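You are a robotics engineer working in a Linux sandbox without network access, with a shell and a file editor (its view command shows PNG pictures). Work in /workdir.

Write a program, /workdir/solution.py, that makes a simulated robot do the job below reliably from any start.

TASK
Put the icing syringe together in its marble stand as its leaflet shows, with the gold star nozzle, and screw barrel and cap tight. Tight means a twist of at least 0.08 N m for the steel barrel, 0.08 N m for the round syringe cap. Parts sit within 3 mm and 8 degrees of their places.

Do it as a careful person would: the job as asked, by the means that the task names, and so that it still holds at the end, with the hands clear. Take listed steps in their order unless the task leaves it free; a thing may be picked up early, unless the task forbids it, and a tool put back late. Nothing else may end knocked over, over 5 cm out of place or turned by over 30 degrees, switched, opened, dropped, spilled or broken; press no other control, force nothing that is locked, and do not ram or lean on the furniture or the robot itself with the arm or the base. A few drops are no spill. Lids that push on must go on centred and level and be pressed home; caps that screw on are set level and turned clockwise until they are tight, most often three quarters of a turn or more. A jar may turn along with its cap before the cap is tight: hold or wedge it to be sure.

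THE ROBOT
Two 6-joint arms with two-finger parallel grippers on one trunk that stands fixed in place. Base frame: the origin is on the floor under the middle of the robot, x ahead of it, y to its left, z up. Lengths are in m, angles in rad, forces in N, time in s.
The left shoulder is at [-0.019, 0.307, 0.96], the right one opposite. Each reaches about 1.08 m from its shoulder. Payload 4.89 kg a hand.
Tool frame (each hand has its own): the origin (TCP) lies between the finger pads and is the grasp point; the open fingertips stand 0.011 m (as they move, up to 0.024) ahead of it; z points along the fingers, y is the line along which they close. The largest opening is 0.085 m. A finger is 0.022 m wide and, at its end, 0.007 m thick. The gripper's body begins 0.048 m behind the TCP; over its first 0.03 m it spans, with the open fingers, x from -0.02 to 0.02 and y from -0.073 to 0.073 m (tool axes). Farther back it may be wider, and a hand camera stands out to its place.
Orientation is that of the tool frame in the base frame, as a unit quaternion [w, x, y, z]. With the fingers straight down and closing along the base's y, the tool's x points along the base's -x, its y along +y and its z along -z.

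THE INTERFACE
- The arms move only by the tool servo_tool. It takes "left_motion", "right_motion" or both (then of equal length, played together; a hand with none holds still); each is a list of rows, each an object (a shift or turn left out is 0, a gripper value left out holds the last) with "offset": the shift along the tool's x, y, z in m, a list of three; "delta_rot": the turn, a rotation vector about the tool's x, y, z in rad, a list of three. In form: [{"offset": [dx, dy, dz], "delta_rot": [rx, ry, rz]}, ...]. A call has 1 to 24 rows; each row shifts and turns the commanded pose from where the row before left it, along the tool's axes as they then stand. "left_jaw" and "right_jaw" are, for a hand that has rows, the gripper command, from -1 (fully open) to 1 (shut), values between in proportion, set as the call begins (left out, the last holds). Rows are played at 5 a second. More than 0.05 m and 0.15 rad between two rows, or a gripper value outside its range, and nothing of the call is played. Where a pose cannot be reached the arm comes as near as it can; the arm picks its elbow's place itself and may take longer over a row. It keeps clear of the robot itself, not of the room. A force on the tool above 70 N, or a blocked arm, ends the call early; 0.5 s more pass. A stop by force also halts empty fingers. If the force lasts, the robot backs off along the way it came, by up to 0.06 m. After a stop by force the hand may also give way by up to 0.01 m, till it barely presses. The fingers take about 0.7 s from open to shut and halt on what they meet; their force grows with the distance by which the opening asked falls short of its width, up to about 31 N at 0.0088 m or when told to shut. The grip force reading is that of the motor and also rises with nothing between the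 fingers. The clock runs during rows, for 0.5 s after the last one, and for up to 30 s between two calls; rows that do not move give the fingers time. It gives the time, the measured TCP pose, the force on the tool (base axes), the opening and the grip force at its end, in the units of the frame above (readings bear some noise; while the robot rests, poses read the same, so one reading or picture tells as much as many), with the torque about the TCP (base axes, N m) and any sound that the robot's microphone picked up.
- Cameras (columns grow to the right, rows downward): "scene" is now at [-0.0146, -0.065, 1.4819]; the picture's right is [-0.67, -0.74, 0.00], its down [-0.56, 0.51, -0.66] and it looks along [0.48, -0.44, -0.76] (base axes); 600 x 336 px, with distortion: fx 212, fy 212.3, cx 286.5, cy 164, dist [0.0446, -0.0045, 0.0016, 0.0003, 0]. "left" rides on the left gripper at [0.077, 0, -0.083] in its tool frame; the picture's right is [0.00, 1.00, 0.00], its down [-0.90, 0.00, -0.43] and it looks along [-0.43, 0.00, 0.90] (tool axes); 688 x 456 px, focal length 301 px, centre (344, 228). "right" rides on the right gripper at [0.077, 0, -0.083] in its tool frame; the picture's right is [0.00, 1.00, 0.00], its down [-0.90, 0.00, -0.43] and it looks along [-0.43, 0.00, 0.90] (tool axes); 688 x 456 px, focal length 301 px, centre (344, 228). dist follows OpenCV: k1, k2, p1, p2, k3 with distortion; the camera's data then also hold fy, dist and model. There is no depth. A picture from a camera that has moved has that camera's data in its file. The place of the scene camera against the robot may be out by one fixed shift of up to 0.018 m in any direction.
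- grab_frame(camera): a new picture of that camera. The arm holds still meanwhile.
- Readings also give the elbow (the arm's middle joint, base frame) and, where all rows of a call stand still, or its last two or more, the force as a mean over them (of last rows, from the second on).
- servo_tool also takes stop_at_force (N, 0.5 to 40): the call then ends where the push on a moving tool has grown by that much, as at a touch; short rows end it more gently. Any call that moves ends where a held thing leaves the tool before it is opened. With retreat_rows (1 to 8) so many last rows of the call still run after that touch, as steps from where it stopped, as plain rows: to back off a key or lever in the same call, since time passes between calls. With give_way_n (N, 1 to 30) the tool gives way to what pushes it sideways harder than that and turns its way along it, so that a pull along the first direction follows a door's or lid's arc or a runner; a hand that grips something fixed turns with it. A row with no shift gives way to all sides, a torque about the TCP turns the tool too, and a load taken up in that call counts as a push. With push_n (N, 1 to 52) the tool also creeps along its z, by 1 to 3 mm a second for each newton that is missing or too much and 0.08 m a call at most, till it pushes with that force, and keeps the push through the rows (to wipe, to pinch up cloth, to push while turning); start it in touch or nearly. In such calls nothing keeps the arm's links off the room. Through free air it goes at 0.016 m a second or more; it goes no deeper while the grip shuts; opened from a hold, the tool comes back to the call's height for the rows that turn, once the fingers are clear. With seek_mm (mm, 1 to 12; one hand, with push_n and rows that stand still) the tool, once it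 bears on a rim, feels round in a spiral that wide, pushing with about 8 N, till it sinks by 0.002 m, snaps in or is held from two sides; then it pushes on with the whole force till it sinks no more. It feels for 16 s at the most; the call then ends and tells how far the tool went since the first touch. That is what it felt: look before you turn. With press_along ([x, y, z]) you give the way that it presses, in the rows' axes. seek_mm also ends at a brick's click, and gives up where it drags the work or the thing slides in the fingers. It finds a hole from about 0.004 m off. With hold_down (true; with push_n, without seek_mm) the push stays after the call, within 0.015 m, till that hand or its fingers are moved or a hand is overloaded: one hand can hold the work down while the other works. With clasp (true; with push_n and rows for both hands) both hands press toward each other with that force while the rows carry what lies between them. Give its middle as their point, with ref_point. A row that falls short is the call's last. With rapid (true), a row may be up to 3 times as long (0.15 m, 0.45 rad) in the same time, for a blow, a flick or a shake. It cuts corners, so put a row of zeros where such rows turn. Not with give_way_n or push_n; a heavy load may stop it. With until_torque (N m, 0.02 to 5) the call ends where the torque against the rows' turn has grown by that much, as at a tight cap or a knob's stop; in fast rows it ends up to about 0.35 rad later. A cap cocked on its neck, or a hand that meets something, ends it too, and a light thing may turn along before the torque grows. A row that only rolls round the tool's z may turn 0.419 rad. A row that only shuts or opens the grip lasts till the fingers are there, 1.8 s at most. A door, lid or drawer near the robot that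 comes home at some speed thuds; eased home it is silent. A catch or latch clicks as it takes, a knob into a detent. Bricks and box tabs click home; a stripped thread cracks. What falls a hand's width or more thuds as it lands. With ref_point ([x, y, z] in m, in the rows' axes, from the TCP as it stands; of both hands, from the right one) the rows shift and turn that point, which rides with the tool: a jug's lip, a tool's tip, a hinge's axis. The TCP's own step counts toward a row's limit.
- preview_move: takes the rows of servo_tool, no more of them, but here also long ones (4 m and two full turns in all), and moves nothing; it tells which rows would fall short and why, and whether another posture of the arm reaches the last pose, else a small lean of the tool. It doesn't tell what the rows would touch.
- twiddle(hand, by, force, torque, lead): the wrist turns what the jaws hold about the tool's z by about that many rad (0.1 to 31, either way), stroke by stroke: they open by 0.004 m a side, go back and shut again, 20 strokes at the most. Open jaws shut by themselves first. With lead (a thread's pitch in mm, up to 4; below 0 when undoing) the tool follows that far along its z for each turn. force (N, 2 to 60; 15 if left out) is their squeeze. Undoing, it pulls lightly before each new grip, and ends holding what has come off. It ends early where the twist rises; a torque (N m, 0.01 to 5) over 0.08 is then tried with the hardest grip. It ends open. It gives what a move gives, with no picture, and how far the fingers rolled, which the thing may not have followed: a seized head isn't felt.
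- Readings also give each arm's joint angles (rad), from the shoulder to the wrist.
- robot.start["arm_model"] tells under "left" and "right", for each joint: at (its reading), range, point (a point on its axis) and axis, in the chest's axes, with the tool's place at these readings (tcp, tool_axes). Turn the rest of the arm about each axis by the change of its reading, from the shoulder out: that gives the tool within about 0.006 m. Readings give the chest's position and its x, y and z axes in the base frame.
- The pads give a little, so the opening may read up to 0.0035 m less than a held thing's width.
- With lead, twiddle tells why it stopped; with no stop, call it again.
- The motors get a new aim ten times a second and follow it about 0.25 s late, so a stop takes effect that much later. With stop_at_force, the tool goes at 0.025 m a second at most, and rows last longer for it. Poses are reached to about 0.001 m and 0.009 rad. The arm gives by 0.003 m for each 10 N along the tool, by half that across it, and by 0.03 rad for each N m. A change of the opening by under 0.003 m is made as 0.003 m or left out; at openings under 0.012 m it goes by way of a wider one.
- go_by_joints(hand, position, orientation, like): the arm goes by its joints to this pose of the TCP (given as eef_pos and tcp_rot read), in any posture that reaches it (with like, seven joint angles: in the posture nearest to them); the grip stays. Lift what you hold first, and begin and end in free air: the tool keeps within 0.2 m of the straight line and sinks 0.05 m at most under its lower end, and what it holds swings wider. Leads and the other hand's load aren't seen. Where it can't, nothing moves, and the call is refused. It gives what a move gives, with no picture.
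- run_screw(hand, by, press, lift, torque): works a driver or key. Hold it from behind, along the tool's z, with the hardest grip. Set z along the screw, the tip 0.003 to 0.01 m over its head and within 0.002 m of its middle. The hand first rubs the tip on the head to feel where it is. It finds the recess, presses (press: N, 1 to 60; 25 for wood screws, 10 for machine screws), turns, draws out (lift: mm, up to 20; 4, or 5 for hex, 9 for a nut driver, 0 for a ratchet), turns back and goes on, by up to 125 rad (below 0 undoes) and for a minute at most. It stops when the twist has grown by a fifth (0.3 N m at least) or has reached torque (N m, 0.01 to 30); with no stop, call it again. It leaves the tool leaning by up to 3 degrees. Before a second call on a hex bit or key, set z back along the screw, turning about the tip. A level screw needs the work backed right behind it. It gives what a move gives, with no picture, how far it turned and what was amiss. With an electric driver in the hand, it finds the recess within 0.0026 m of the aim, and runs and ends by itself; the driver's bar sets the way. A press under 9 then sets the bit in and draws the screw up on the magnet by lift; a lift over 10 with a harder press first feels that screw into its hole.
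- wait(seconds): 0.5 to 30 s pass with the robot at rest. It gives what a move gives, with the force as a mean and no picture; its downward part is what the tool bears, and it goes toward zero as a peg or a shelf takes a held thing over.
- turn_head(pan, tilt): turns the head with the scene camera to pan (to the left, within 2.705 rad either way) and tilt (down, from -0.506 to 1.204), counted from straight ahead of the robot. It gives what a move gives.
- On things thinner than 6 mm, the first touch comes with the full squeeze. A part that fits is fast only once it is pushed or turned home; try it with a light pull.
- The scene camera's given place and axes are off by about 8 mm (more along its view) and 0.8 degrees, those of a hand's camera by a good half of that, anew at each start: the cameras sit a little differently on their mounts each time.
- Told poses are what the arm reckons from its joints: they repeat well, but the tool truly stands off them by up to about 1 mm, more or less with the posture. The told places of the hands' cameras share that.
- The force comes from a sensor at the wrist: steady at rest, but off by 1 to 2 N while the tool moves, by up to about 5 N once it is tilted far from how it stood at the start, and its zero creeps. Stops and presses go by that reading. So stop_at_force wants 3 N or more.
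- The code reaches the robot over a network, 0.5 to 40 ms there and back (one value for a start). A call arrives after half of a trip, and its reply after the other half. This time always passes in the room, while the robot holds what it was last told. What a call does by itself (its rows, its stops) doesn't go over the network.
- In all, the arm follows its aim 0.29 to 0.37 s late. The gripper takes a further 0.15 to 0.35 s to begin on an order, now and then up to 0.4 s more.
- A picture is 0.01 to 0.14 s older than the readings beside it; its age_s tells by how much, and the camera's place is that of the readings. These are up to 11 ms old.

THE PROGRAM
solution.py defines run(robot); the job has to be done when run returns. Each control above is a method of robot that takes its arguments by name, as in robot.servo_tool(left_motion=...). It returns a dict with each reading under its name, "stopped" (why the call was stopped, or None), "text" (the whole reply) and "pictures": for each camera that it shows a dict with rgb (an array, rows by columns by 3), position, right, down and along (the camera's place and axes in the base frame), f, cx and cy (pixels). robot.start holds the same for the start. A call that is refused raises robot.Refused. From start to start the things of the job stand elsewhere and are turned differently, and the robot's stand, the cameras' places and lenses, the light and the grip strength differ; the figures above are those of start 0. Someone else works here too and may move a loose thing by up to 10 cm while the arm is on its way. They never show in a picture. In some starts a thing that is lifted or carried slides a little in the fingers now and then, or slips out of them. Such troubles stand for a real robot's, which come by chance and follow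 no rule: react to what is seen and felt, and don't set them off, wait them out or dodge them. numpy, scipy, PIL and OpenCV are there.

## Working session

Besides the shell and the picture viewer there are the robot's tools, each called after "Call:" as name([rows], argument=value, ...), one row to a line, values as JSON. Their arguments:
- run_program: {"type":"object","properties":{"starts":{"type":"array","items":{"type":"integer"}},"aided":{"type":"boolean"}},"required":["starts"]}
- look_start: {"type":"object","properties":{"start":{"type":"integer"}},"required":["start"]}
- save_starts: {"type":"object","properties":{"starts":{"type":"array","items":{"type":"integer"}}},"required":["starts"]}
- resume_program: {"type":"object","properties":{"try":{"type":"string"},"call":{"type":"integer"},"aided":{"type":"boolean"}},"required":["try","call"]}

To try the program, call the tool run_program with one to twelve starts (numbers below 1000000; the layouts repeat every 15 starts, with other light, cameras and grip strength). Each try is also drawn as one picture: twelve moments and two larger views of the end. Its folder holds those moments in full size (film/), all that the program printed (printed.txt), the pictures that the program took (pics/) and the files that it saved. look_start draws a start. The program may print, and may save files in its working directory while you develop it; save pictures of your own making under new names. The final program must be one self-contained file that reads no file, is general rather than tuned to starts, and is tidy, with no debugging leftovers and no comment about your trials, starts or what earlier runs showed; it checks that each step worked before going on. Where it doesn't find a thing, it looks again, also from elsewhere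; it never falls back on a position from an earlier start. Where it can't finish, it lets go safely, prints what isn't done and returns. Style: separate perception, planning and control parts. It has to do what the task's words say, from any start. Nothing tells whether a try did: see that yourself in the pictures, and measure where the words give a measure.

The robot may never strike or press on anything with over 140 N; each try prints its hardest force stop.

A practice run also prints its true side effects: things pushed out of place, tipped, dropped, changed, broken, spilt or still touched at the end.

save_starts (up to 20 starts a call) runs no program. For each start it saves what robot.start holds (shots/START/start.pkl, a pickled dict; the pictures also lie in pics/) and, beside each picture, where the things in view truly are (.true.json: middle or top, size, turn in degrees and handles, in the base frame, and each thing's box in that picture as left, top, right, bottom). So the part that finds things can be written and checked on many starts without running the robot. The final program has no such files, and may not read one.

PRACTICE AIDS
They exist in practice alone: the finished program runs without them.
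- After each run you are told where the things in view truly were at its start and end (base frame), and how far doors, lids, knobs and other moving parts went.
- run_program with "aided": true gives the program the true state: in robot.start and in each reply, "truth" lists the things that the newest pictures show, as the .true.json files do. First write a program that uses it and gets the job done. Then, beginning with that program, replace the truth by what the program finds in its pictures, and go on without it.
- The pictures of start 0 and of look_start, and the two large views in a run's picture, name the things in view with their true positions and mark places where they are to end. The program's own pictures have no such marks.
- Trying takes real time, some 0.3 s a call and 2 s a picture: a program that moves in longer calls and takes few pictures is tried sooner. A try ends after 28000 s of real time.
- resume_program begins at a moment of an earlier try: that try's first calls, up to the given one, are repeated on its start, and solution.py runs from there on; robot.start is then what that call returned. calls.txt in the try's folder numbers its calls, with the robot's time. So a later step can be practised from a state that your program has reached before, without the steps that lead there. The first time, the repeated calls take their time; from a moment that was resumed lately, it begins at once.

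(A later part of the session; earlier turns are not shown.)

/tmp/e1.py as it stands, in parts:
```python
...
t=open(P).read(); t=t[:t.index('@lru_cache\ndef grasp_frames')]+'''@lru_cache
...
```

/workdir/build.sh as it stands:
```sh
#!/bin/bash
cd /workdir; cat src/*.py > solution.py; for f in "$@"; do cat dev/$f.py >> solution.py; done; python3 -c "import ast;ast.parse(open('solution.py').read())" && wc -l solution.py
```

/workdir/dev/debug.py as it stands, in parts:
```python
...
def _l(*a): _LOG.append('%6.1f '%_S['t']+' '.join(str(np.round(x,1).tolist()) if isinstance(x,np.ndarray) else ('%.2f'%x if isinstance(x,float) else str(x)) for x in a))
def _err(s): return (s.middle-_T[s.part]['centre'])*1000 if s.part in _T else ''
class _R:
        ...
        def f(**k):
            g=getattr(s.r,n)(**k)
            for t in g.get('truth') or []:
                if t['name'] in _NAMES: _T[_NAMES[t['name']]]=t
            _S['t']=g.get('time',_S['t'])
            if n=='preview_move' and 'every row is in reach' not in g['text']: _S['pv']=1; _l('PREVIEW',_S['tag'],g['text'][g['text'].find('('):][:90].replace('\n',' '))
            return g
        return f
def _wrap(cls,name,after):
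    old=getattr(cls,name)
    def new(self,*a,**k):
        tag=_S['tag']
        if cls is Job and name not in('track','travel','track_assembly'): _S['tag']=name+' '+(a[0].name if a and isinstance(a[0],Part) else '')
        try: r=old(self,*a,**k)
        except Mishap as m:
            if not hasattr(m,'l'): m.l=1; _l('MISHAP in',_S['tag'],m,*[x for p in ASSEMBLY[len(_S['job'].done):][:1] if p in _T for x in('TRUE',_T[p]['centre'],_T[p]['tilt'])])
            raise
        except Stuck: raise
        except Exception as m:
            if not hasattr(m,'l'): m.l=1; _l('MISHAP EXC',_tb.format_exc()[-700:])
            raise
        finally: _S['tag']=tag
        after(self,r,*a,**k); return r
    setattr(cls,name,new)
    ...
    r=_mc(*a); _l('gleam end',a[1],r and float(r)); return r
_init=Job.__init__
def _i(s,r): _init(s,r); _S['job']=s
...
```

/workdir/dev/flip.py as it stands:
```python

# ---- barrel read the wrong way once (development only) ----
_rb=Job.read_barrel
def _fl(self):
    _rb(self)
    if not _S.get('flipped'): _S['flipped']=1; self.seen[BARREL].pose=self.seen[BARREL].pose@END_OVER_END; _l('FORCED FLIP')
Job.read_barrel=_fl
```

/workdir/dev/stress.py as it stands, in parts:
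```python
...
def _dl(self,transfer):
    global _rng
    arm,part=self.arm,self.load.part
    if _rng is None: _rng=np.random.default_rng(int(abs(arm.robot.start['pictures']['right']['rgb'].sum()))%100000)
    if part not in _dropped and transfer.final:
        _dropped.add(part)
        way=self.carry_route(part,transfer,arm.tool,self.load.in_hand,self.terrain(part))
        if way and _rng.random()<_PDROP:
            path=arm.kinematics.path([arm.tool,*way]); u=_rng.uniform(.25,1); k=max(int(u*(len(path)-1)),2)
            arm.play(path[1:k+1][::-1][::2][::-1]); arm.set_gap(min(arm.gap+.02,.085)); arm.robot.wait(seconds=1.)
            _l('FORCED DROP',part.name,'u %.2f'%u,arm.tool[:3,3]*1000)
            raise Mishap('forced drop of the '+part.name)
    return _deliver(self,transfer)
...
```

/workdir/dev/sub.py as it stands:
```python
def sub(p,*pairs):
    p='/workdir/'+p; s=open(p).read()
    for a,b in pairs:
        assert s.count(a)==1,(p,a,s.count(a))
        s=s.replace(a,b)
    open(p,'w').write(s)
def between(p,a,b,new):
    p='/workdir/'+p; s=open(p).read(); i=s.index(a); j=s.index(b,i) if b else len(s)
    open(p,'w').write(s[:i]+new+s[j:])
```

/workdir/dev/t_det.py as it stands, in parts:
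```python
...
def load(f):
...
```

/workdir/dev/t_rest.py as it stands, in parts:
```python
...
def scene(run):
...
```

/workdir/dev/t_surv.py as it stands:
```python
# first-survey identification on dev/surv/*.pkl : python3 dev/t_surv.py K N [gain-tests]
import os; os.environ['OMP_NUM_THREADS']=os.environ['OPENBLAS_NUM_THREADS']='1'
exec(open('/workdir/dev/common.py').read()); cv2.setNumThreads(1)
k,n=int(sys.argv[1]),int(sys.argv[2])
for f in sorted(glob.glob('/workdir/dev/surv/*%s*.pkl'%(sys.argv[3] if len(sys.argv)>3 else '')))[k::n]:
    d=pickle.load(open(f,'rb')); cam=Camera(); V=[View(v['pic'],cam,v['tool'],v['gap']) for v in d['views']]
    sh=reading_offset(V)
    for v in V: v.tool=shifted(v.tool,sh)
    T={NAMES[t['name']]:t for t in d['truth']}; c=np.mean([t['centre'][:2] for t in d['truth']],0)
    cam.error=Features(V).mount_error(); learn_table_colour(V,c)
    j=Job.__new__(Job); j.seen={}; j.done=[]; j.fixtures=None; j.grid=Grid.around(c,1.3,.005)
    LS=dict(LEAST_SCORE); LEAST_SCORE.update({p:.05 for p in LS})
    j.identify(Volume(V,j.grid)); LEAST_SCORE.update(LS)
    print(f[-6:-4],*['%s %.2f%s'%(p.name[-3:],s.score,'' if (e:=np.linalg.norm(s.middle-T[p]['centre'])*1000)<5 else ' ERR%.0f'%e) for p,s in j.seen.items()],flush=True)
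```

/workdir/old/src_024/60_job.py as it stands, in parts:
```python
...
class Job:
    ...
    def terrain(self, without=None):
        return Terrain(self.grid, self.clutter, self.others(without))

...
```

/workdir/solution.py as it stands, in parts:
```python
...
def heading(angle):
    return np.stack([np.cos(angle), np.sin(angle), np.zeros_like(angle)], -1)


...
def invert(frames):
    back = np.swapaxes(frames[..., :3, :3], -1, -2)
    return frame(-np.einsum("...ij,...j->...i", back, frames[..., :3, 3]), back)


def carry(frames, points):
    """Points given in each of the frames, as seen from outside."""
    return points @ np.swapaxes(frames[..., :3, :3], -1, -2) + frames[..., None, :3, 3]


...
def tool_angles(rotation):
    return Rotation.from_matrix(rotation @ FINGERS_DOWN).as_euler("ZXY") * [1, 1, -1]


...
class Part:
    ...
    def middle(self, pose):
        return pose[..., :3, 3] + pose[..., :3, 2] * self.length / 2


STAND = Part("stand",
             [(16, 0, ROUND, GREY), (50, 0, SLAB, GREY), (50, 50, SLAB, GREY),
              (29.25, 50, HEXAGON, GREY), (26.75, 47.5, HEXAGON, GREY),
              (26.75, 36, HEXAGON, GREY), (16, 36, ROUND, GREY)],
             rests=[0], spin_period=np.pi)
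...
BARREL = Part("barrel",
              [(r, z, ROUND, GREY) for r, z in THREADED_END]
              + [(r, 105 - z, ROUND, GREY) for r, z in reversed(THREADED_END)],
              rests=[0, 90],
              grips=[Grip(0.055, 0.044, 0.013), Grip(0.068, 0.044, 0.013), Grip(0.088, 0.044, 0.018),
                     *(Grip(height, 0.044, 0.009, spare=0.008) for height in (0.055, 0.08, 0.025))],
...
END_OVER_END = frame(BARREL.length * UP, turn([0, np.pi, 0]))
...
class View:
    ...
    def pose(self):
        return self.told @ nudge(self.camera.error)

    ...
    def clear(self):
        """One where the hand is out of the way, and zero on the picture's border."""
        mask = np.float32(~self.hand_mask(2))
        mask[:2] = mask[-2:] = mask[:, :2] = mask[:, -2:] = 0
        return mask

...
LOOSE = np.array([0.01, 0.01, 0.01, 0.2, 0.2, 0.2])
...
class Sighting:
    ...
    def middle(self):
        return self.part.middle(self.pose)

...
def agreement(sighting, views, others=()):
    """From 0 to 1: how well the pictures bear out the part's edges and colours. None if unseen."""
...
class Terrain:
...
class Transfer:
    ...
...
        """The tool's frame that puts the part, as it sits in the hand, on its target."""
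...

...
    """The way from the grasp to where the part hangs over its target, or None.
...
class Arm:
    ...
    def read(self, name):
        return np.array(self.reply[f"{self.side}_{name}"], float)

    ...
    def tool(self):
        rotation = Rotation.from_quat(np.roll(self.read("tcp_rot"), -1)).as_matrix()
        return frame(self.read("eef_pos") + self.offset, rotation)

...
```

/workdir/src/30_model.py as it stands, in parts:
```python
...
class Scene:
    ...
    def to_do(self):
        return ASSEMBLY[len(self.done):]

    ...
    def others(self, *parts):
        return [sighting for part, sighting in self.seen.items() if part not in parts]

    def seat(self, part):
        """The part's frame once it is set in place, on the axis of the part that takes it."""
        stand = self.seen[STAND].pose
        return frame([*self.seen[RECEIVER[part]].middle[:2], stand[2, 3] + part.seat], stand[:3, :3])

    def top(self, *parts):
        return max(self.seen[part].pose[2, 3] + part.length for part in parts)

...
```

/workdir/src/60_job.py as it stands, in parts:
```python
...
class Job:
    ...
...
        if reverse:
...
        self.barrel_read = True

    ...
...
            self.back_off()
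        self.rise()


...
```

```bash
            side = self.arm.kinematics.side
            self.arm.move(frame([0.36, 0.62 * side, 1.12], tool_rotation(0.5 * side)), gap=FULL_GAP)
            self.arm = arm
            self.rise()

    # ---- looking ----

    def view_from(self, goals):
        """A picture from the first of the frames that the hand can get to, or None."""
        return self.arm.look() if any(self.travel(goal, VIEWING_GAP) for goal in goals[:6]) else None

    def close_views(self, target, elevation, distances, count=2):
        """Pictures of a point from sides well apart."""
        arm, views = self.arm, []
        goals = viewpoints(arm, Terrain(self.scene), VIEWING_GAP, target, all_round(elevation, 30), distances)
        while len(views) < count and (view := self.view_from(goals)):
            views.append(view)
            sides = unit(((goals @ arm.mount)[:, :3, 3] - target) * [1, 1, 0])
            goals = goals[sides @ unit((view.pose[:3, 3] - target) * [1, 1, 0]) < np.cos(3.4 / count)]
        return views or [arm.look()]

    def survey_views(self, centre):
        """Pictures of the table round this point, from high up and from all sides."""
        arm, views = self.arm, []
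        self.rise()
        for goals in survey_frames(arm.kinematics, centre):
            goal = next((goal for goal in goals if arm.can_follow([goal])), None)
            if goal is not None:
                arm.move(goal, gap=FULL_GAP)
                views.append(arm.look())
        if len(views) < 3:
            raise Mishap("the table could not be seen from enough sides")
        return views

    def find_work(self):
        """Looks about from high up till the parts show, and chooses the arm that is nearer to them."""
        for yaw, arm in itertools.product((0, 0.6, -0.6), self.arms):
            self.use(arm)
            side = arm.kinematics.side
            arm.move(frame([0.5, 0.25 * side, 1.15], tool_rotation(yaw, 0, 0.15)), gap=FULL_GAP)
            view = arm.look()
            for spot in ([0.68, 0.05 * side], [0.58, 0.5 * side]):
                centre = work_centre(view, spot)
                if centre is not None:
                    reaches = [np.linalg.norm(centre - other.kinematics.base[:2]) + 0.1 * (other is not arm)
                               for other in self.arms]
                    self.use(self.arms[np.argmin(reaches)])
                    self.scene = Scene(centre)
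                    return
        raise Mishap("the parts are nowhere in sight")

    def survey(self):
        """Finds the parts and the clutter afresh, and looks further round while a part is missing."""
        arm, scene = self.arm, self.scene
        views = own_views = self.survey_views(scene.centre)
        if not arm.calibrated:
            arm.offset = arm.offset + calibrate(views, scene.centre)
        for elsewhere in ([0, 0.25], [0, -0.25], [0.2, 0], None):
            volume = Volume(views, scene.grid)
            scene.identify(volume)
            if not scene.missing or elsewhere is None:
                break
            views = own_views + self.survey_views(scene.centre + elsewhere)
        self.barrel_read = False
        if not arm.calibrated:
            refine(scene.others(), views, (3, 2, 2), mount=True)
        scene.map_table(volume)
        if scene.missing and scene.missing[0] in [STAND, *scene.to_do[:1]]:
            raise Stuck(f"the {scene.missing[0].name} can't be found")
        if not arm.calibrated:
            views = views + self.close_views(scene.seen[STAND].middle, 1.2, [0.2, 0.24, 0.3])
            refine(scene.others(), views, (3, 2, 2), mount=True)
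            arm.calibrated = True

    def read_barrel(self):
        """Looks into the lying barrel's mouths: the chamfered one has to come on top."""
        scene, evidence = self.scene, 0.0
        for end in (1, 0):
            mouth, outward = barrel_mouth(scene.seen[BARREL].pose, end)
            directions = all_round(0.9, 15)
            directions = directions[np.argsort(-directions @ outward)]
            view = self.view_from(viewpoints(self.arm, Terrain(scene), VIEWING_GAP, mouth + 0.012 * outward,
                                             directions[directions @ outward > 0.45], [0.17, 0.2, 0.24]))
            gleam = view and rim_gleam(scene.track(BARREL, [view], 0.006).pose, end, view)
            if gleam is not None:
                evidence += (2 * end - 1) * (gleam - CHAMFER_GLEAM)
        self.settle_barrel(reverse=evidence < 0)

    def settle_barrel(self, reverse):
        """Notes which of the barrel's ends is its top."""
        if reverse:
            self.scene.seen[BARREL].pose = self.scene.seen[BARREL].pose @ END_OVER_END
        self.barrel_read = True

    def inspect(self, part):
        """Checks from two sides that the part sits in its place."""
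        top = self.scene.seat(part)[:3, 3] + part.length * UP
        self.scene.check_seated(part, self.close_views(top, 1.1, [0.17, 0.2, 0.24, 0.3]))

    # ---- handling parts ----

    def reach_for(self, part, goal):
        if self.arm.feel(goal):
            raise Mishap(f"the fingers touched something beside the {part.name}")

    def begin_transfer(self, part):
        """Chooses how to carry the part, and brings the open hand before it. None if there is no way."""
        scene, terrain = self.scene, Terrain(self.scene, part)
        for arms in ([self.arm], self.arms):
            for transfer in transfers(arms, scene, terrain, part):
                way = carry_route(terrain, transfer, transfer.take, invert(transfer.take) @ scene.seen[part].pose)
                if way and (transfer.arm is not self.arm or (
                        self.travel(backed(transfer.take, APPROACH), transfer.grip.opening)
                        and self.arm.can_follow([transfer.take, *way, transfer.leave]))):
                    return transfer
        return None

    def shove(self, part):
        """Pushes a part that can't be gripped where it is out into the open, or changes arms for that."""
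        for arm in sorted(self.arms, key=lambda arm: arm is not self.arm):
            for start, end in shoves(arm, self.scene, part)[:12]:
                if arm is not self.arm:
                    self.use(arm)
                    return
                if self.travel(backed(start, APPROACH), 0.0) and arm.can_follow([start, end]):
                    self.reach_for(part, start)
                    arm.feel(end, 6.0)
                    clear = shifted(arm.tool, 0.004 * unit(start[:3, 3] - end[:3, 3]))
                    arm.move(clear, backed(clear, APPROACH))
                    return
        raise Mishap(f"there is no way to take the {part.name}")

    def pick(self, transfer):
        """Takes the part, after a look from before it and another from between the fingers."""
        arm, scene, part, grip = self.arm, self.scene, transfer.part, transfer.grip
        planned = invert(transfer.take) @ scene.seen[part].pose
        goal = scene.track(part, [arm.look()], 0.006).pose @ invert(planned)
        if difference(backed(goal, APPROACH), arm.tool)[0] > 0.002:
            arm.move(backed(goal, APPROACH))
        self.reach_for(part, goal)
        sighting = scene.track(part, [arm.look()], 0.003)
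        arm.grip(part, grip.width)
        self.load = Load(sighting, grip, planned, arm.look())
        self.way_back = Transfer(arm, part, grip, arm.tool, arm.tool, sighting.pose)

    def deliver(self, transfer):
        """Carries the held part to the transfer's target, sets it down there and lets go."""
        arm, scene, load, part = self.arm, self.scene, self.load, transfer.part
        way = carry_route(Terrain(scene, part), transfer, arm.tool, load.in_hand)
        if not way:
            raise Mishap(f"there is no way to carry the {part.name}")
        arm.move(*way)
        for attempt in range(5):
            view = arm.look()
            slide = load.follow(view, trusting=attempt > 0)
            if transfer.final:
                scene.track_assembly([view], 0.005, [Sighting(part, view.tool @ load.in_hand)])
                transfer.target = scene.seat(part)
            arm.move(transfer.hover(load.in_hand))
            if self.lower(transfer, may_seek=attempt > 0 and slide < 0.002):
                scene.seen[part] = Sighting(part, transfer.aim(load.in_hand) @ load.in_hand)
                self.let_go(transfer.grip)
                return
            arm.move(transfer.hover(load.in_hand))
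        raise Mishap(f"the {part.name} does not go in")

    def lower(self, transfer, may_seek):
        """Lowers the held part till it bears or may be left to slide in. Tells whether it got so far."""
        arm, part, goal = self.arm, transfer.part, transfer.aim(self.load.in_hand)
        if transfer.final and part.fall:  # The fingers stay just above the rim, so that they can open.
            goal[2, 3], beyond = max(goal[2, 3], transfer.leave[2, 3]), 0.0
        else:
            beyond = 0.008 + part.thread
        leeway = 0.008
        if transfer.final:
            leeway = max(0.004, (self.scene.top(RECEIVER[part]) - (goal @ self.load.in_hand)[2, 3]) / 2)
        touched = arm.feel(shifted(goal, -beyond * UP), 4.0)
        if touched and transfer.final and may_seek and arm.tool[2, 3] - goal[2, 3] > leeway:
            arm.seek()
            touched = arm.feel(shifted(arm.tool, (goal[2, 3] - beyond - arm.tool[2, 3]) * UP), 4.0)
        if arm.tool[2, 3] - goal[2, 3] > leeway or (beyond and not touched):
            return False
        if touched and not beyond:
            arm.move(shifted(arm.tool, 0.002 * UP))
        return True

    def let_go(self, grip):
        self.load = None
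        self.arm.set_gap(grip.opening)
        self.arm.move(backed(self.arm.tool, APPROACH))

    def transfer(self, part):
        """Takes the part to its seat, or to a place from where it can be taken better."""
        transfer = self.begin_transfer(part)
        if transfer is None:
            self.shove(part)
        elif transfer.arm is not self.arm:
            self.use(transfer.arm)
        else:
            self.pick(transfer)
            self.deliver(transfer)
            if transfer.final:
                self.inspect(part)
            if not transfer.topples:
                return
        self.survey()

    def screw(self, part):
        """Turns the part clockwise, stroke by stroke. Tells whether it got tight, and how far it was turned."""
        arm, grip, tools = self.arm, part.turning_grip, stroke_range(self.arm.kinematics, self.scene, part)
        while len(tools) > 10 and not (self.travel(backed(tools[0], APPROACH), grip.opening)
                                       and arm.can_follow(tools[::5])):
            tools = tools[3:-3]
        if len(tools) <= 10:
            raise Mishap(f"there is no room to turn the {part.name}")
        middle = self.scene.track(part, [arm.look()], 0.005).middle
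        self.reach_for(part, frame([*middle[:2], tools[0][2, 3]], tools[0][:3, :3]))
        tight, turned, start = False, 0.0, arm.roll
        for stroke in range(int(np.ceil(MOST_TURNING / (STROKE_STEP * len(tools))))):
            if stroke:
                arm.set_gap(grip.opening)
                arm.move(frame(arm.tool[:3, 3], tools[0][:3, :3]))
            arm.grip(part, grip.width)
            tight = arm.stroke(STROKE_STEP * (len(tools) - 1), engage=not stroke)
            turned += abs(arm.roll - start)
            if tight:
                break
        self.let_go(grip)
        return tight, turned

    # ---- the order of work ----

    def advance(self, part):
        """Does what the part needs next."""
        scene = self.scene
        if part not in scene.seen:
            self.survey()
        if scene.seen[part].spread is LOOSE:
            scene.track_askew(part, self.close_views(scene.seen[part].middle, 1.0, [0.17, 0.2, 0.24, 0.3], 3))
        if not scene.is_seated(part):
            if part is BARREL and not self.barrel_read and np.sin(scene.seen[part].tilt) > 0.7:
                self.read_barrel()
            self.transfer(part)
            return
        if part.thread:
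            tight, turned = self.screw(part)
            self.inspect(part)
            if not tight and part is BARREL:  # Only its lower end takes the collar's thread.
                self.settle_barrel(reverse=True)
                return
            sunk = scene.seat(part)[2, 3] - scene.seen[part].pose[2, 3]
            if not tight or (turned < 2 * np.pi and sunk < part.thread - 0.003):
                raise Mishap(f"the {part.name} has not gone down its thread")
        scene.add_to_assembly(part)

    def back_off(self):
        """Puts back what the hand holds and draws the hand back."""
        arm = self.arm
        if arm.holding and self.load:
            try:
                self.deliver(self.way_back)
            except Mishap:
                if arm.holding:
                    arm.feel(shifted(arm.tool, -0.2 * UP), 4.0)
        self.load = None
        arm.set_gap(min(arm.gap + 0.012, FULL_GAP))
        if arm.tool[2, 3] < SURVEY_Z - APPROACH:
            arm.feel(backed(arm.tool, 0.05))
        self.rise()

    def work(self):
        """Goes on till the syringe is whole, and looks afresh after each mishap."""
        mishaps, lost = [], True
        for _ in range(40):
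            try:
                if lost:
                    if self.scene is None:
                        self.find_work()
                    else:
                        self.back_off()
                    self.survey()
                    lost = False
                if not self.scene.to_do:
                    return
                self.advance(self.scene.to_do[0])
            except (Mishap, *UNREADABLE) as mishap:
                mishaps, lost = [*mishaps, str(mishap)], True
                if len(mishaps) > 14 or mishaps.count(str(mishap)) > 5:
                    raise Stuck(mishap) from mishap
                print(f"Looking again: {mishap}.")

    def leave(self):
        """Lets go of what is held, and takes the hand clear."""
        if self.arm.holding:
            self.back_off()
        self.rise()


def run(robot):
    job = Job(robot)
    try:
        job.work()
    except Stuck as reason:
        print(f"Giving up: {reason}.")
    try:
        job.leave()
    except (Mishap, *UNREADABLE) as mishap:
        print(f"The hand could not be drawn back: {mishap}.")
    left = [part.name for part in (job.scene.to_do if job.scene else ASSEMBLY)]
    print("Not done: " + ", ".join(left) + "." if left else "The syringe is assembled; barrel and cap are tight.")
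E
cat > /tmp/e.py <<'E'
exec(open('/workdir/dev/sub.py').read())
sub('src/10_geometry.py',('''from scipy.spatial.transform import Rotation

''','''from scipy.spatial.transform import Rotation


class Mishap(Exception):
    """A step went otherwise than planned; the job looks again and tries anew."""


class Stuck(Exception):
    """The job can't go on."""


'''),
("        self.sign = axis[0][2]\n","        self.sign, self.side = axis[0][2], np.sign(self.base[1])\n"),
('''def frame(position''','''def all_round(elevation, degrees):
    """Directions at this elevation, so many degrees apart."""
    return np.cos(elevation) * heading(np.radians(np.arange(0, 360, degrees))) + np.sin(elevation) * UP


def frame(position'''))
sub('src/15_shapes.py',("ASSEMBLY = [COLLAR, NOZZLE, BARREL, PLUNGER, CAP]\n",'''ASSEMBLY = [COLLAR, NOZZLE, BARREL, PLUNGER, CAP]
RECEIVER = {COLLAR: STAND, NOZZLE: COLLAR, BARREL: COLLAR, PLUNGER: BARREL, CAP: BARREL}
END_OVER_END = frame(BARREL.length * UP, turn([0, np.pi, 0]))


def barrel_mouth(pose, end):
    """The middle of the barrel's lower (0) or upper (1) mouth, and the direction out of it."""
    return pose[:3, 3] + end * BARREL.length * pose[:3, 2], (2 * end - 1) * pose[:3, 2]
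'''))
sub('src/20_camera.py',('''0.008, 0.008, 0.008, 0.008])
''','''0.008, 0.008, 0.008, 0.008])
LEAST_SCORE = {STAND: 0.5, COLLAR: 0.5, NOZZLE: 0.27, BARREL: 0.5, PLUNGER: 0.45, CAP: 0.6}
LEAST_KNOWN_SCORE = 0.27
CHAMFER_GLEAM = 0.19
'''),
('''    @cached_property
    def points(self):
        return self.corner''','''    def finer(self, times):
        return Grid(self.corner, self.step / times, self.size * times)

    @cached_property
    def points(self):
        return self.corner'''),
('''    def backdrop(self):''','''    @property
    def mount(self):
        return invert(self.tool) @ self.pose

    def backdrop(self):'''))
open('/workdir/src/20_camera.py','a').write('''

def calibrate(views, centre):
    """Learns the camera's mount and the table's colour. Gives the shift that the tool's readings need."""
    shift = reading_offset(views)
    for view in views:
        view.tool = shifted(view.tool, shift)
    views[0].camera.error = Features(views).mount_error()
    learn_table_colour(views, centre)
    return shift
''')
sub('src/28_scene.py',("def work_centre(picture, tool, gap, spot):","def work_centre(view, spot):"),
("View(picture, Camera(), tool, gap), Grid(IN_REACH.corner, IN_REACH.step / 4, IN_REACH.size * 4)","View(view.picture, Camera(), view.tool, view.gap), IN_REACH.finer(4)"),
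("    centre, outward = pose[:3, 3] + end * BARREL.length * pose[:3, 2], (2 * end - 1) * pose[:3, 2]\n","    centre, outward = barrel_mouth(pose, end)\n"))
between('src/50_control.py','class Mishap','def rows_through','')
sub('src/50_control.py',("self.mount = invert(view.tool) @ view.pose","self.mount = view.mount"),
('''    @property
    def twist(self):''','''    @property
    def roll(self):
        return self.read("joint angles")[-1]

    @property
    def twist(self):'''),
('self.twist, self.read("joint angles")[-1], 2, 0','self.twist, self.roll, 2, 0'),
('''            turned = abs(self.read("joint angles")[-1] - start)''','''            turned = abs(self.roll - start)'''),
("SNUG, FIRM, TIGHT = 0.06, 0.12, 0.2\n","MOST_TURNING = 13.0\nSNUG, FIRM, TIGHT = 0.06, 0.12, 0.2\n"))
P='src/40_planning.py'
sub(P,('''APPROACH = 0.07
LEANS = np.radians(np.arange(-180, 180, 15))
''','''APPROACH = 0.07
HOVER = 0.012
LEANS = np.radians(np.arange(-180, 180, 15))
STROKE_STEP = 0.1
SURVEY_Z = 1.05
# ahead of and to the left of the work's centre, then yaw and pitch, as seen from the arm's base
SURVEY = [(0, 0, -2.4, -0.45), (-0.03, 0.14, -1.7, -0.1), (-0.22, 0.18, -0.8, 0.3), (-0.12, 0, 0, 0),
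          (-0.2, 0, 0, 0.45), (-0.2, -0.2, 0.8, 0.25), (-0.03, -0.14, 1.7, -0.1), (0, 0, 2.5, -0.4)]
'''))
between(P,'class Terrain:','        levels = np.arange','''class Terrain:
    """The room that the things on the table leave, as if the named parts were not there."""
    LAYER = 0.004

    def __init__(self, scene, *without):
        self.grid = scene.grid.finer(2)
        self.heights = height_map(scene.grid, scene.clutter, scene.others(*without))
        self.bare, self.inland = (scene.grid.at(values, self.grid.points) for values in (scene.bare, scene.inland))
''')
sub(P,('''def awkwardness(''','''def frames_aloft(kinematics, tool):
    """Frames in reach with the fingers down, high over the tool."""
    inward, rotation = unit((kinematics.base - tool[:3, 3]) * [1, 1, 0]), tool_rotation(tool_angles(tool[:3, :3])[0])
    goals = frame([*tool[:2, 3], SURVEY_Z] + np.outer([0, 0.06, 0.12, 0.2, -0.08], inward), rotation)
    return goals[kinematics.solve(goals)[1]]


def survey_frames(kinematics, centre):
    """For each side of the survey, a few frames from which to look down on this point, the best first."""
    bearing, empty = np.arctan2(*(centre - kinematics.base[:2])[::-1]), Terrain(Scene(centre))
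    shifts = np.outer(sorted(np.arange(-0.3, 0.2, 0.02), key=abs), [1, 0, 0])
    for ahead, left, yaw, pitch in SURVEY:
        places = [*centre, SURVEY_Z] + ([ahead, left, 0] + shifts) @ yawed(bearing).T
        goals = frame(places, tool_rotation(bearing + yaw, 0, pitch))
        yield goals[empty.clearance(kinematics, goals, hand_points(FULL_GAP)) > 0][:9:3]


def awkwardness('''),
('''def viewpoints(kinematics, terrain, mount, gap, target, directions, distances):''','''def viewpoints(arm, terrain, gap, target, directions, distances):'''),
('''    directions = unit(np.reshape(directions, (-1, 3)))
''',''),
("aimed) @ invert(mount)","aimed) @ invert(arm.mount)"),
("room = terrain.clearance(kinematics, tools, hand_points(gap) + [0, 0, 0, 0, 0.02])","room = terrain.clearance(arm.kinematics, tools, hand_points(gap) + [0, 0, 0, 0, 0.02])"),
("cost = awkwardness(kinematics, tools) + 10 * distance","cost = awkwardness(arm.kinematics, tools) + 10 * distance"))
between(P,'@dataclass\nclass Transfer','    merit = np.minimum(room','''@dataclass
class Transfer:
    """One carry: the arm and its grip, the tool's frames at both ends, and where the part is left.

    There it is lowered by rise, either into its seat (final), to rest on the table, or to topple.
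    """
    arm: object
    part: Part
    grip: Grip
    take: np.ndarray
    leave: np.ndarray
    target: np.ndarray
    rise: float = 0.02
    final: bool = False
    topples: bool = False

    def aim(self, in_hand):
        """The tool's frame that puts the part, as it sits in the hand, on its target."""
        spin = np.arctan2(*(self.target[:3, :3].T @ (self.leave @ in_hand)[:3, 0])[1::-1])
        if self.part.spin_period:
            spin -= wrap(spin, self.part.spin_period)
        return self.target @ frame(rotation=yawed(spin)) @ invert(in_hand)

    def hover(self, in_hand):
        return shifted(self.aim(in_hand), self.rise * UP)


def spare_poses(terrain, part, around):
    """Ways to leave the part on free table for a change of grip: its pose then, and once it is at rest."""
    grid, spots = terrain.grid, []
    room = np.minimum(terrain.distances[1], grid.step * ndimage.distance_transform_edt(terrain.bare))
''')
sub(P,("def transfers(arms, terrain, bare, part, source, seat, rise):","def transfers(arms, scene, terrain, part):"),
('''                yield Transfer(arms[arm], part.grips[grip], take_tools[grip, lean, first], tools[grip, lean, last],
                               pose, topples=topples, **kind)
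''','''                yield Transfer(arms[arm], part, part.grips[grip], take_tools[grip, lean, first],
                               tools[grip, lean, last], pose, topples=topples, **kind)
'''),
("grasp_options(arms, terrain, part, source)","grasp_options(arms, terrain, part, scene.seen[part].pose)"),
("    seat_costs, seat_tools = grasp","    seat = scene.seat(part)\n    rise = HOVER + scene.top(STAND, *scene.done) - seat[2, 3]\n    seat_costs, seat_tools = grasp"),
("False)], final=True)","False)], rise=rise, final=True)"),
("spare_poses(terrain, bare, part, (part","spare_poses(terrain, part, (part"),
('''def shoves(arm, terrain, around, bare, sighting):''','''def carry_route(terrain, transfer, tool, in_hand):
    """The way from the grasp to where the part hangs over its target, or None.

    The part stays over the table and rises on the way, so that it would not fall far.
    """
    def keeps_over_table(corners):
        inland = terrain.grid.at(terrain.inland, part.middle(np.array(corners) @ in_hand))
        return inland.min() > min(inland[0], inland[-1], 0.15) - 0.015

    part, kinematics, over = transfer.part, transfer.arm.kinematics, transfer.hover(in_hand)
    points = np.concatenate([hand_points(transfer.grip.width), load_points(part, in_hand)])
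    lifts = shifted(np.array([tool] * 8), np.linspace(0.015, 0.12, 8)[:, None] * UP)
    lifts = lifts[terrain.clearance(kinematics, lifts, points) >= 0]
    if not len(lifts):
        return None
    back = (part.middle(tool @ in_hand) - part.middle(over @ in_hand)) * [1, 1, 0]
    gate = shifted(over, min(0.07, np.linalg.norm(back)) * unit(back))
    is_level_free = terrain.clearance(kinematics, kinematics.path([gate, over]), points).min() > 0.01
    choices = [(gate, keeps_over_table), (over, keeps_over_table), (over, None)]
    for goal, is_wanted in choices[0 if is_level_free else 1:]:
        for way in routes(kinematics, terrain, lifts[0], goal, points, 0.008, is_wanted):
            return [lifts[0], *way, over] if goal is gate else [lifts[0], *way]
    return None


def stroke_range(kinematics, scene, part):
    """The tool's frames, in clockwise order, through which the hand can turn the seated part."""
    grip, terrain = part.turning_grip, Terrain(scene, part)
    place = scene.seat(part)[:3, 3] + (grip.height + tip_reach(grip.width) - grip.depth) * UP
    bearing = kinematics.sign * kinematics.solve(frame(place, FINGERS_DOWN))[0][0]
    tools = frame(place, tool_rotation(bearing - np.arange(-2.8, 2.81, STROKE_STEP)))
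    free = np.minimum(*(terrain.clearance(kinematics, frames, hand_points(grip.opening))
                        for frames in (tools, backed(tools, APPROACH)))) > 0.003
    labels, count = ndimage.label(free)
    return tools[labels == 1 + np.bincount(labels)[1:].argmax()] if count else tools[:0]


def shoves(arm, scene, part):'''),
('''start and end. Unlike terrain, around includes the part.
    """
    part, pose, found = sighting.part, sighting.pose, []

    def grasp_cost(shift):
        return grasp_options([arm], terrain, part, shifted(pose, shift))[0].min()

''','''start and end.
    """
    def grasp_cost(shift):
        return grasp_options([arm], terrain, part, shifted(pose, shift))[0].min()

    sighting, pose, found = scene.seen[part], scene.seen[part].pose, []
    terrain, with_part = Terrain(scene, part), Terrain(scene)
'''),
("ndimage.binary_fill_holes(bare | (terrain","ndimage.binary_fill_holes(terrain.bare | (terrain"),
("starts[around.clearance(","starts[with_part.clearance("))
E
python3 /tmp/e.py && ./build.sh && awk 'length>120{print FILENAME":"FNR": "length}' src/*.py; cat dev/t_rest.py | head -50
```

```text
1988 solution.py
import sys
_a=sys.argv[1:]; __name__='x'
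exec(open('/workdir/dev/v.py').read())
from types import SimpleNamespace as NS
def scene(run):
    f='/tmp/scene_%s.pkl'%run
    if not os.path.exists(f):
        L=Lazy(run); idx=[i for i,v in enumerate(L.raw) if v['tag'].startswith('survey')][:8]; idx=[i for i in idx if L.raw[i]['tool'][2,3]>1.0]
        V=[L[i] for i in idx]; k=next(i for i,v in enumerate(L.raw) if v['tag'].startswith('pick')); S=L[k].seen
        grid=Grid.around(np.mean([s.middle[:2] for s in S.values()],0),1.3,.005); vol=Volume(V,grid)
        pickle.dump(((grid.corner,grid.step,grid.size),clutter_heights(vol,list(S.values()),Features(V).points()),table_area(vol)[0],{p.name:s.pose for p,s in S.items()},L.d['start']),open(f,'wb'))
    g,H,bare,S,start=pickle.load(open(f,'rb')); P={p.name:p for p in NAMES.values()}
    return Grid(*g),H,bare,{P[n]:Sighting(P[n],q) for n,q in S.items()},[NS(kinematics=Kinematics(start,a),side=a) for a in('right','left')]
def chain(arms,ter,b,p,src,seat,rise):
    out=[]
    for step in range(4):
        t=next((t for ar in (arms[:1],arms) for t in transfers(ar,ter,b,p,src,seat,rise)),None)
        if t is None: return '/'.join(out+['NONE'])
        a=lambda T:'%d'%np.degrees(tool_angles(T[:3,:3])[2]).round()
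        out.append(t.arm.side[0].upper()*(t.arm.side=='left')+a(t.take)+'>'+a(t.leave)+'g%d'%p.grips.index(t.grip)); src=t.target
        if t.topples: tl=int(round(np.degrees(np.arccos(src[2,2])))); out[-1]+='T%d'%tl; src=p.resting(p.topples[tl],p.middle(src),np.arctan2(src[1,2],src[0,2])+np.pi/2)
        if t.final: return '/'.join(out)
    return 'LOOP'
def freepose(ter,b,p,tilt,m,lo=.015,hi=1):
    room=open_table(ter,b)
    for k in range(100000):
        q=p.resting(tilt,m[:2]+rs.uniform(-1,1,2)*(.07+k*1e-4),rs.uniform(0,6.3))
        if lo<ter.grid.at(room,carry(q,p.centres)).min()<hi: return q
rs=np.random.default_rng(1)
if _a and _a[0]!='-':
  rs=np.random.default_rng(1)
  for run in _a:
    grid,H,bare,S,arms=scene(run); print(run)
    for p in ASSEMBLY:
        ter=Terrain(grid,H,[s for q,s in S.items() if q is not p]); seat=S[STAND].pose@frame(p.seat*UP); b=grid.at(bare,ter.grid.points)
        rise=max(s.pose[2,3]+q.length for q,s in S.items() if q is STAND or q in ASSEMBLY[:ASSEMBLY.index(p)])+.012-seat[2,3]; t0=time.time()
        print('  ',p.name[-6:],*['| t%d: '%tilt+' '.join(chain(arms,ter,b,p,freepose(ter,b,p,tilt,S[p].middle),seat,rise) for _ in range(1+(tilt%180>0))) for tilt in (p.rests[1:] if p is not BARREL else [0,180])],'%.0fs'%(time.time()-t0),flush=True)
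        S[p]=Sighting(p,shifted(seat,-p.thread*UP))
def scene_at(run,first,n=8):
    L=Lazy(run); V=L[first:first+n]; S=L[first+n].seen; k=next(i for i,v in enumerate(L.raw) if v['tag'].startswith('pick'))
    grid=Grid.around(np.mean([s.middle[:2] for s in L[k].seen.values()],0),1.3,.005); vol=Volume(V,grid)
    return grid,clutter_heights(vol,list(S.values()),Features(V).points()),table_area(vol)[0],S,[NS(kinematics=Kinematics(L.d['start'],a),side=a) for a in('right','left')],L
def topdown(T,ter,b,m,h=80,size=480):
    im=cv2.applyColorMap(np.uint8(np.clip((T.heights-TABLE_Z)/.15,0,1)**.5*255),cv2.COLORMAP_VIRIDIS)[...,::-1].copy(); im[~b&(T.heights<=TABLE_Z)]=(90,90,90)
    im[T.heights>ter.heights]=(255,80,80); i,j=T.grid.cells(m); return cv2.resize(im[i-h:i+h,j-h:j+h][::-1,::-1],(size,size),interpolation=0)
```

```bash
cd /workdir; cat > /tmp/e.py <<'E'
exec(open('/workdir/dev/sub.py').read())
sub('src/60_job.py',('''        """Lets go of what is held, and takes the hand clear."""
        if self.arm.holding:
''','''        """Lets go of what is unfinished, and takes the hand clear."""
        if self.scene and self.scene.to_do:
'''))
between('dev/debug.py',"def _wrap(cls","_init=Job.__init__",'''def _pn(a): return getattr(getattr(a[0],'part',a[0]),'name','') if a else ''
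def _sc(): return _S['job'].scene
def _wrap(cls,name,after):
    old=getattr(cls,name)
    def new(self,*a,**k):
        tag=_S['tag']
        if cls is Job and name not in('travel',): _S['tag']=name+' '+_pn(a)
        try: r=old(self,*a,**k)
        except Mishap as m:
            if not hasattr(m,'l'): m.l=1; _l('MISHAP in',_S['tag'],m,*[x for p in (_sc().to_do[:1] if _sc() else []) if p in _T for x in('TRUE',_T[p]['centre'],_T[p]['tilt'])])
            raise
        except Stuck: raise
        except Exception as m:
            if not hasattr(m,'l'): m.l=1; _l('MISHAP EXC',_tb.format_exc()[-700:])
            raise
        finally: _S['tag']=tag
        try: after(self,r,*a,**k)
        except Exception as m: _l('logerr',name,repr(m))
        return r
    setattr(cls,name,new)
def _servo(s,r,rows,gap=None,**k):
    if k: _l('  servo',len(rows),'+'.join(q[:5] for q in k),'stop' if r else '','tcp',s.tool[:3,3]*1000,'F',s.read('wrist_force'),'tw %.3f'%s.twist,'q6 %.2f'%s.read('joint angles')[-1],'g %.1f'%(s.gap*1000),str(s.reply['stopped'])[30:90] if 'seek_mm' in k else '')
    elif s.holding and len(rows)==1: _l('  step tw %.3f'%s.twist,'q6 %.2f'%s.read('joint angles')[-1],'F',s.read('wrist_force'))
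_wrap(Arm,'servo',_servo)
_wrap(Arm,'grip',lambda s,r,p,w:_l('grip',p.name,'g %.1f'%(s.gap*1000),'F',s.read('wrist_force'),'tw %.3f'%s.twist))
_wrap(Arm,'look',lambda s,v:_VIEWS.append(dict(tag=_S['tag'],pic=dict(v.picture),tool=v.tool,gap=v.gap,side=s.side,error=s.camera.error.copy(),colour=s.camera.table_colour,time=_S['t'],truth=list(_T.values()),seen={p.name:q.pose.copy() for p,q in _sc().seen.items()} if _sc() else {})))
_wrap(Job,'find_work',lambda s,r:_l('centre',s.scene.centre*1000,s.arm.side))
_wrap(Scene,'identify',lambda s,r,v:_l('identify',len(v.views),*[x for q in s.seen.values() for x in('|',q.part.name[-3:],float(q.score),'t%d'%np.degrees(q.tilt)+'L'*(q.spread is LOOSE),_err(q),'T%s'%_T.get(q.part,{}).get('tilt')) if q.score]))
_wrap(Job,'survey',lambda s,r:_l('survey cam',s.arm.camera.error*1000,'stand',_err(s.scene.seen[STAND]),'cpu',_tm.process_time()))
_wrap(Scene,'track',lambda s,r,p,v,*a:_l('track',p.name,_S['tag'][:8],agreement(r,v,s.others(p)),_err(r),'at',r.middle[:2]*1000))
_wrap(Scene,'track_assembly',lambda s,r,v,lim,held=():_l('assembly',_S['tag'][:12],*[x for p in [STAND,*s.done] for x in('|',p.name[-3:],agreement(s.seen[p],v,[q for q in s.others(p) if q.part not in [h.part for h in held]]+list(held)),_err(s.seen[p]))]))
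_wrap(Scene,'sight_in_seat',lambda s,r,p,v:_l('inseat',p.name,len(v),float(r.score),'off',(r.middle-p.middle(s.seat(p)))*1000,'tilt',float(np.degrees(r.tilt)),'err',_err(r),_T.get(p,{}).get('tilt')))
_wrap(Load,'sight',lambda s,r,ih,sl,v:(lambda p:_l('inhand',p.name,float(r.score),'d',(r.middle-p.middle(ih))*1000,'rot',np.degrees(Rotation.from_matrix(r.pose[:3,:3]@ih[:3,:3].T).as_rotvec()),'true',(carry(invert(v.tool),np.array([_T[p]['centre']]))[0]-p.middle(ih))*1000 if p in _T else ''))(s.part))
_wrap(Job,'begin_transfer',lambda s,t,p:t and _l('TRANSFER',p.name,t.arm.side,'g%d'%p.grips.index(t.grip),'final' if t.final else 'to t%d'%round(np.degrees(np.arccos(t.target[2,2]))),np.degrees(tool_angles(t.take[:3,:3])),np.degrees(tool_angles(t.leave[:3,:3]))))
_wrap(Job,'lower',lambda s,r,t,**k:_l('lower',r,'foot-target',((s.arm.tool@s.load.in_hand)[:3,3]-(t.aim(s.load.in_hand)@s.load.in_hand)[:3,3])*1000,'F',s.arm.read('wrist_force')))
_wrap(Job,'read_barrel',lambda s,r:_l('barrel dir',float(s.scene.seen[BARREL].pose[:3,2]@heading(np.radians(_T[BARREL]['yaw']))) if BARREL in _T else ''))
_wrap(Job,'travel',lambda s,r,*a:r or _l('no way'))
_wrap(Job,'shove',lambda s,r,p:_l('SHOVED',p.name))
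_wrap(Scene,'track_askew',lambda s,r,p,v:_l('closer',p.name,float(s.seen[p].score),'t%d'%np.degrees(s.seen[p].tilt),_err(s.seen[p]),_T[p]['tilt']))
for _n in('screw','pick','transfer','inspect','back_off','advance'): _wrap(Job,_n,lambda s,r,*a,_n=_n:_n=='screw' and _l('SCREWED',*r))
_mc=rim_gleam
def rim_gleam(*a):
    r=_mc(*a); _l('gleam end',a[1],r and float(r)); return r
''')
sub('dev/stress.py',("self.carry_route(part,transfer,arm.tool,self.load.in_hand,self.terrain(part))","carry_route(Terrain(self.scene,part),transfer,arm.tool,self.load.in_hand)"))
sub('dev/flip.py',("self.seen[BARREL].pose=self.seen[BARREL].pose@END_OVER_END;","self.settle_barrel(True);"))
E
python3 /tmp/e.py; ./build.sh; cat > dev/lint.py <<'E'
# undefined / unused global names in solution.py
import ast,builtins,symtable
src=open('/workdir/solution.py').read(); top=symtable.symtable(src,'s','exec'); G={s.get_name() for s in top.get_symbols() if s.is_assigned() or s.is_imported() or s.is_namespace()}
used=set()
def walk(t):
    for s in t.get_symbols():
        if s.is_referenced() and (s.is_global() or t is top):
            used.add(s.get_name())
            if s.get_name() not in G and not hasattr(builtins,s.get_name()): print('undefined',s.get_name(),t.get_name())
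        if t.get_type()=='function' and s.is_local() and not s.is_referenced() and not s.get_name().startswith(('_','.')) and not any(s.get_name() in [x.get_name() for x in c.get_symbols()] for c in t.get_children()): print('unused local',s.get_name(),t.get_name())
    for c in t.get_children(): walk(c)
walk(top); print('unused',G-used)
T=ast.parse(src); attrs={n.attr for n in ast.walk(T) if isinstance(n,ast.Attribute) and isinstance(n.ctx,ast.Load)}
print('unused methods',[f.name for c in T.body if isinstance(c,ast.ClassDef) for f in c.body if isinstance(f,ast.FunctionDef) and f.name not in attrs and not f.name.startswith('__')])
print('unread attrs',{n.attr for n in ast.walk(T) if isinstance(n,ast.Attribute) and isinstance(n.ctx,ast.Store)}-attrs)
E
python3 dev/lint.py; ./build.sh debug
```

```text
1988 solution.py
unused local self path
unused local height corner_grips
unused local width corner_grips
unused local depth corner_grips
unused local aside corner_grips
unused local grid commonest_colour
unused local rigid refine
unused local random candidates
unused local score candidates
unused local fit detect
unused local floor detect
unused local pivot detect
unused local parts others
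undefined parts top
unused local score track_assembly
unused local joints clearance
unused local onward transfers
unused local robot __init__
unused {'run'}
unused methods []
unread attrs set()
2059 solution.py
```

Call:
run_program(starts=[90,91], aided=true)

```text
start 90: the program ran to its end; ended at 491 s after 260 calls; force stops 0; side effects: none; picture: runs/025_start90/film.png
truly, at the start (base frame, m): marble syringe stand middle [0.597, -0.551, 0.765], turned -5.0 degrees; six-sided collar middle [0.568, -0.368, 0.754], turned 111.0 degrees; star nozzle middle [0.455, -0.335, 0.759], turned 81.0 degrees; plunger middle [0.737, -0.519, 0.809], turned -121.0 degrees; steel barrel middle [0.509, -0.447, 0.762], turned -180.0 degrees; round syringe cap middle [0.699, -0.665, 0.749], turned -60.0 degrees; hulled strawberry middle [0.515, -0.771, 0.761], turned -90.0 degrees; hulled strawberry middle [0.575, -0.771, 0.761], turned 120.0 degrees; hulled strawberry middle [0.515, -0.825, 0.761], turned -20.0 degrees
truly, at the end (base frame, m): marble syringe stand middle [0.597, -0.551, 0.765], turned -6.0 degrees; six-sided collar middle [0.597, -0.551, 0.79], turned 51.0 degrees; star nozzle middle [0.597, -0.55, 0.771], turned 70.0 degrees; plunger middle [0.597, -0.55, 0.86], turned -131.0 degrees; steel barrel middle [0.597, -0.551, 0.833], turned 133.0 degrees; round syringe cap middle [0.597, -0.551, 0.881], turned 81.0 degrees; hulled strawberry middle [0.575, -0.771, 0.761], turned 120.0 degrees; hulled strawberry middle [0.515, -0.771, 0.761], turned -90.0 degrees; plain nozzle middle [0.735, -0.31, 0.767], turned -90.0 degrees; nozzle block middle [0.705, -0.31, 0.758], turned -90.0 degrees; hulled strawberry middle [0.575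, -0.825, 0.761], turned -170.0 degrees; icing syringe leaflet middle [0.947, -0.524, 0.873], turned -75.0 degrees; small red velvet cake middle [0.72, -0.835, 0.787], turned -90.0 degrees; hulled strawberry middle [0.515, -0.825, 0.761], turned -20.0 degrees; strawberry plate middle [0.545, -0.825, 0.744], turned -90.0 degrees; hulled strawberry middle [0.575, -0.879, 0.761], turned -100.0 degrees
The syringe is assembled; barrel and cap are tight.

start 91: the program ran to its end; ended at 510 s after 284 calls; force stops 0; side effects: none; picture: runs/025_start91/film.png
truly, at the start (base frame, m): marble syringe stand middle [0.865, -0.088, 0.765], turned -70.0 degrees; six-sided collar middle [0.709, -0.323, 0.754], turned 32.0 degrees; star nozzle middle [0.774, 0.085, 0.759], turned 133.0 degrees; plunger middle [0.796, -0.276, 0.809], turned -147.0 degrees; steel barrel middle [0.581, -0.091, 0.762], turned 179.0 degrees; round syringe cap middle [0.647, -0.173, 0.749], turned 137.0 degrees; plain nozzle middle [0.668, 0.089, 0.767], turned -45.0 degrees; nozzle block middle [0.647, 0.067, 0.758], turned -45.0 degrees; hulled strawberry middle [0.839, -0.393, 0.761], turned -45.0 degrees; hulled strawberry middle [0.881, -0.35, 0.761], turned 165.0 degrees; hulled strawberry middle [0.877, -0.431, 0.761], turned 25.0 degrees; strawberry plate middle [0.898, -0.41, 0.744], turned -45.0 degrees; hulled strawberry middle [0.919, -0.389, 0.761], turned -125.0 degrees; hulled strawberry middle [0.915, -0.469, 0.761], turned 95.0 degrees; hulled strawberry middle [0.958, -0.427, 0.761], turned -55.0 degrees
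truly, at the end (base frame, m): marble syringe stand middle [0.865, -0.088, 0.765], turned -70.0 degrees; six-sided collar middle [0.865, -0.088, 0.79], turned 47.0 degrees; star nozzle middle [0.865, -0.088, 0.771], turned 67.0 degrees; plunger middle [0.864, -0.088, 0.86], turned -156.0 degrees; steel barrel middle [0.865, -0.088, 0.833], turned 30.0 degrees; round syringe cap middle [0.865, -0.088, 0.881], turned -72.0 degrees; icing syringe leaflet middle [0.978, 0.091, 0.873], turned -43.0 degrees; plain nozzle middle [0.668, 0.089, 0.767], turned -45.0 degrees; nozzle block middle [0.647, 0.067, 0.758], turned -45.0 degrees; hulled strawberry middle [0.881, -0.35, 0.761], turned 165.0 degrees; small red velvet cake middle [1.029, -0.293, 0.787], turned -45.0 degrees; hulled strawberry middle [0.839, -0.393, 0.761], turned -45.0 degrees; hulled strawberry middle [0.919, -0.389, 0.761], turned -125.0 degrees; strawberry plate middle [0.898, -0.41, 0.744], turned -45.0 degrees
Looking again: the star nozzle slipped out of the fingers.
The syringe is assembled; barrel and cap are tight.
```

```bash
cd /workdir; ./build.sh debug stress
```

```text
2077 solution.py
```

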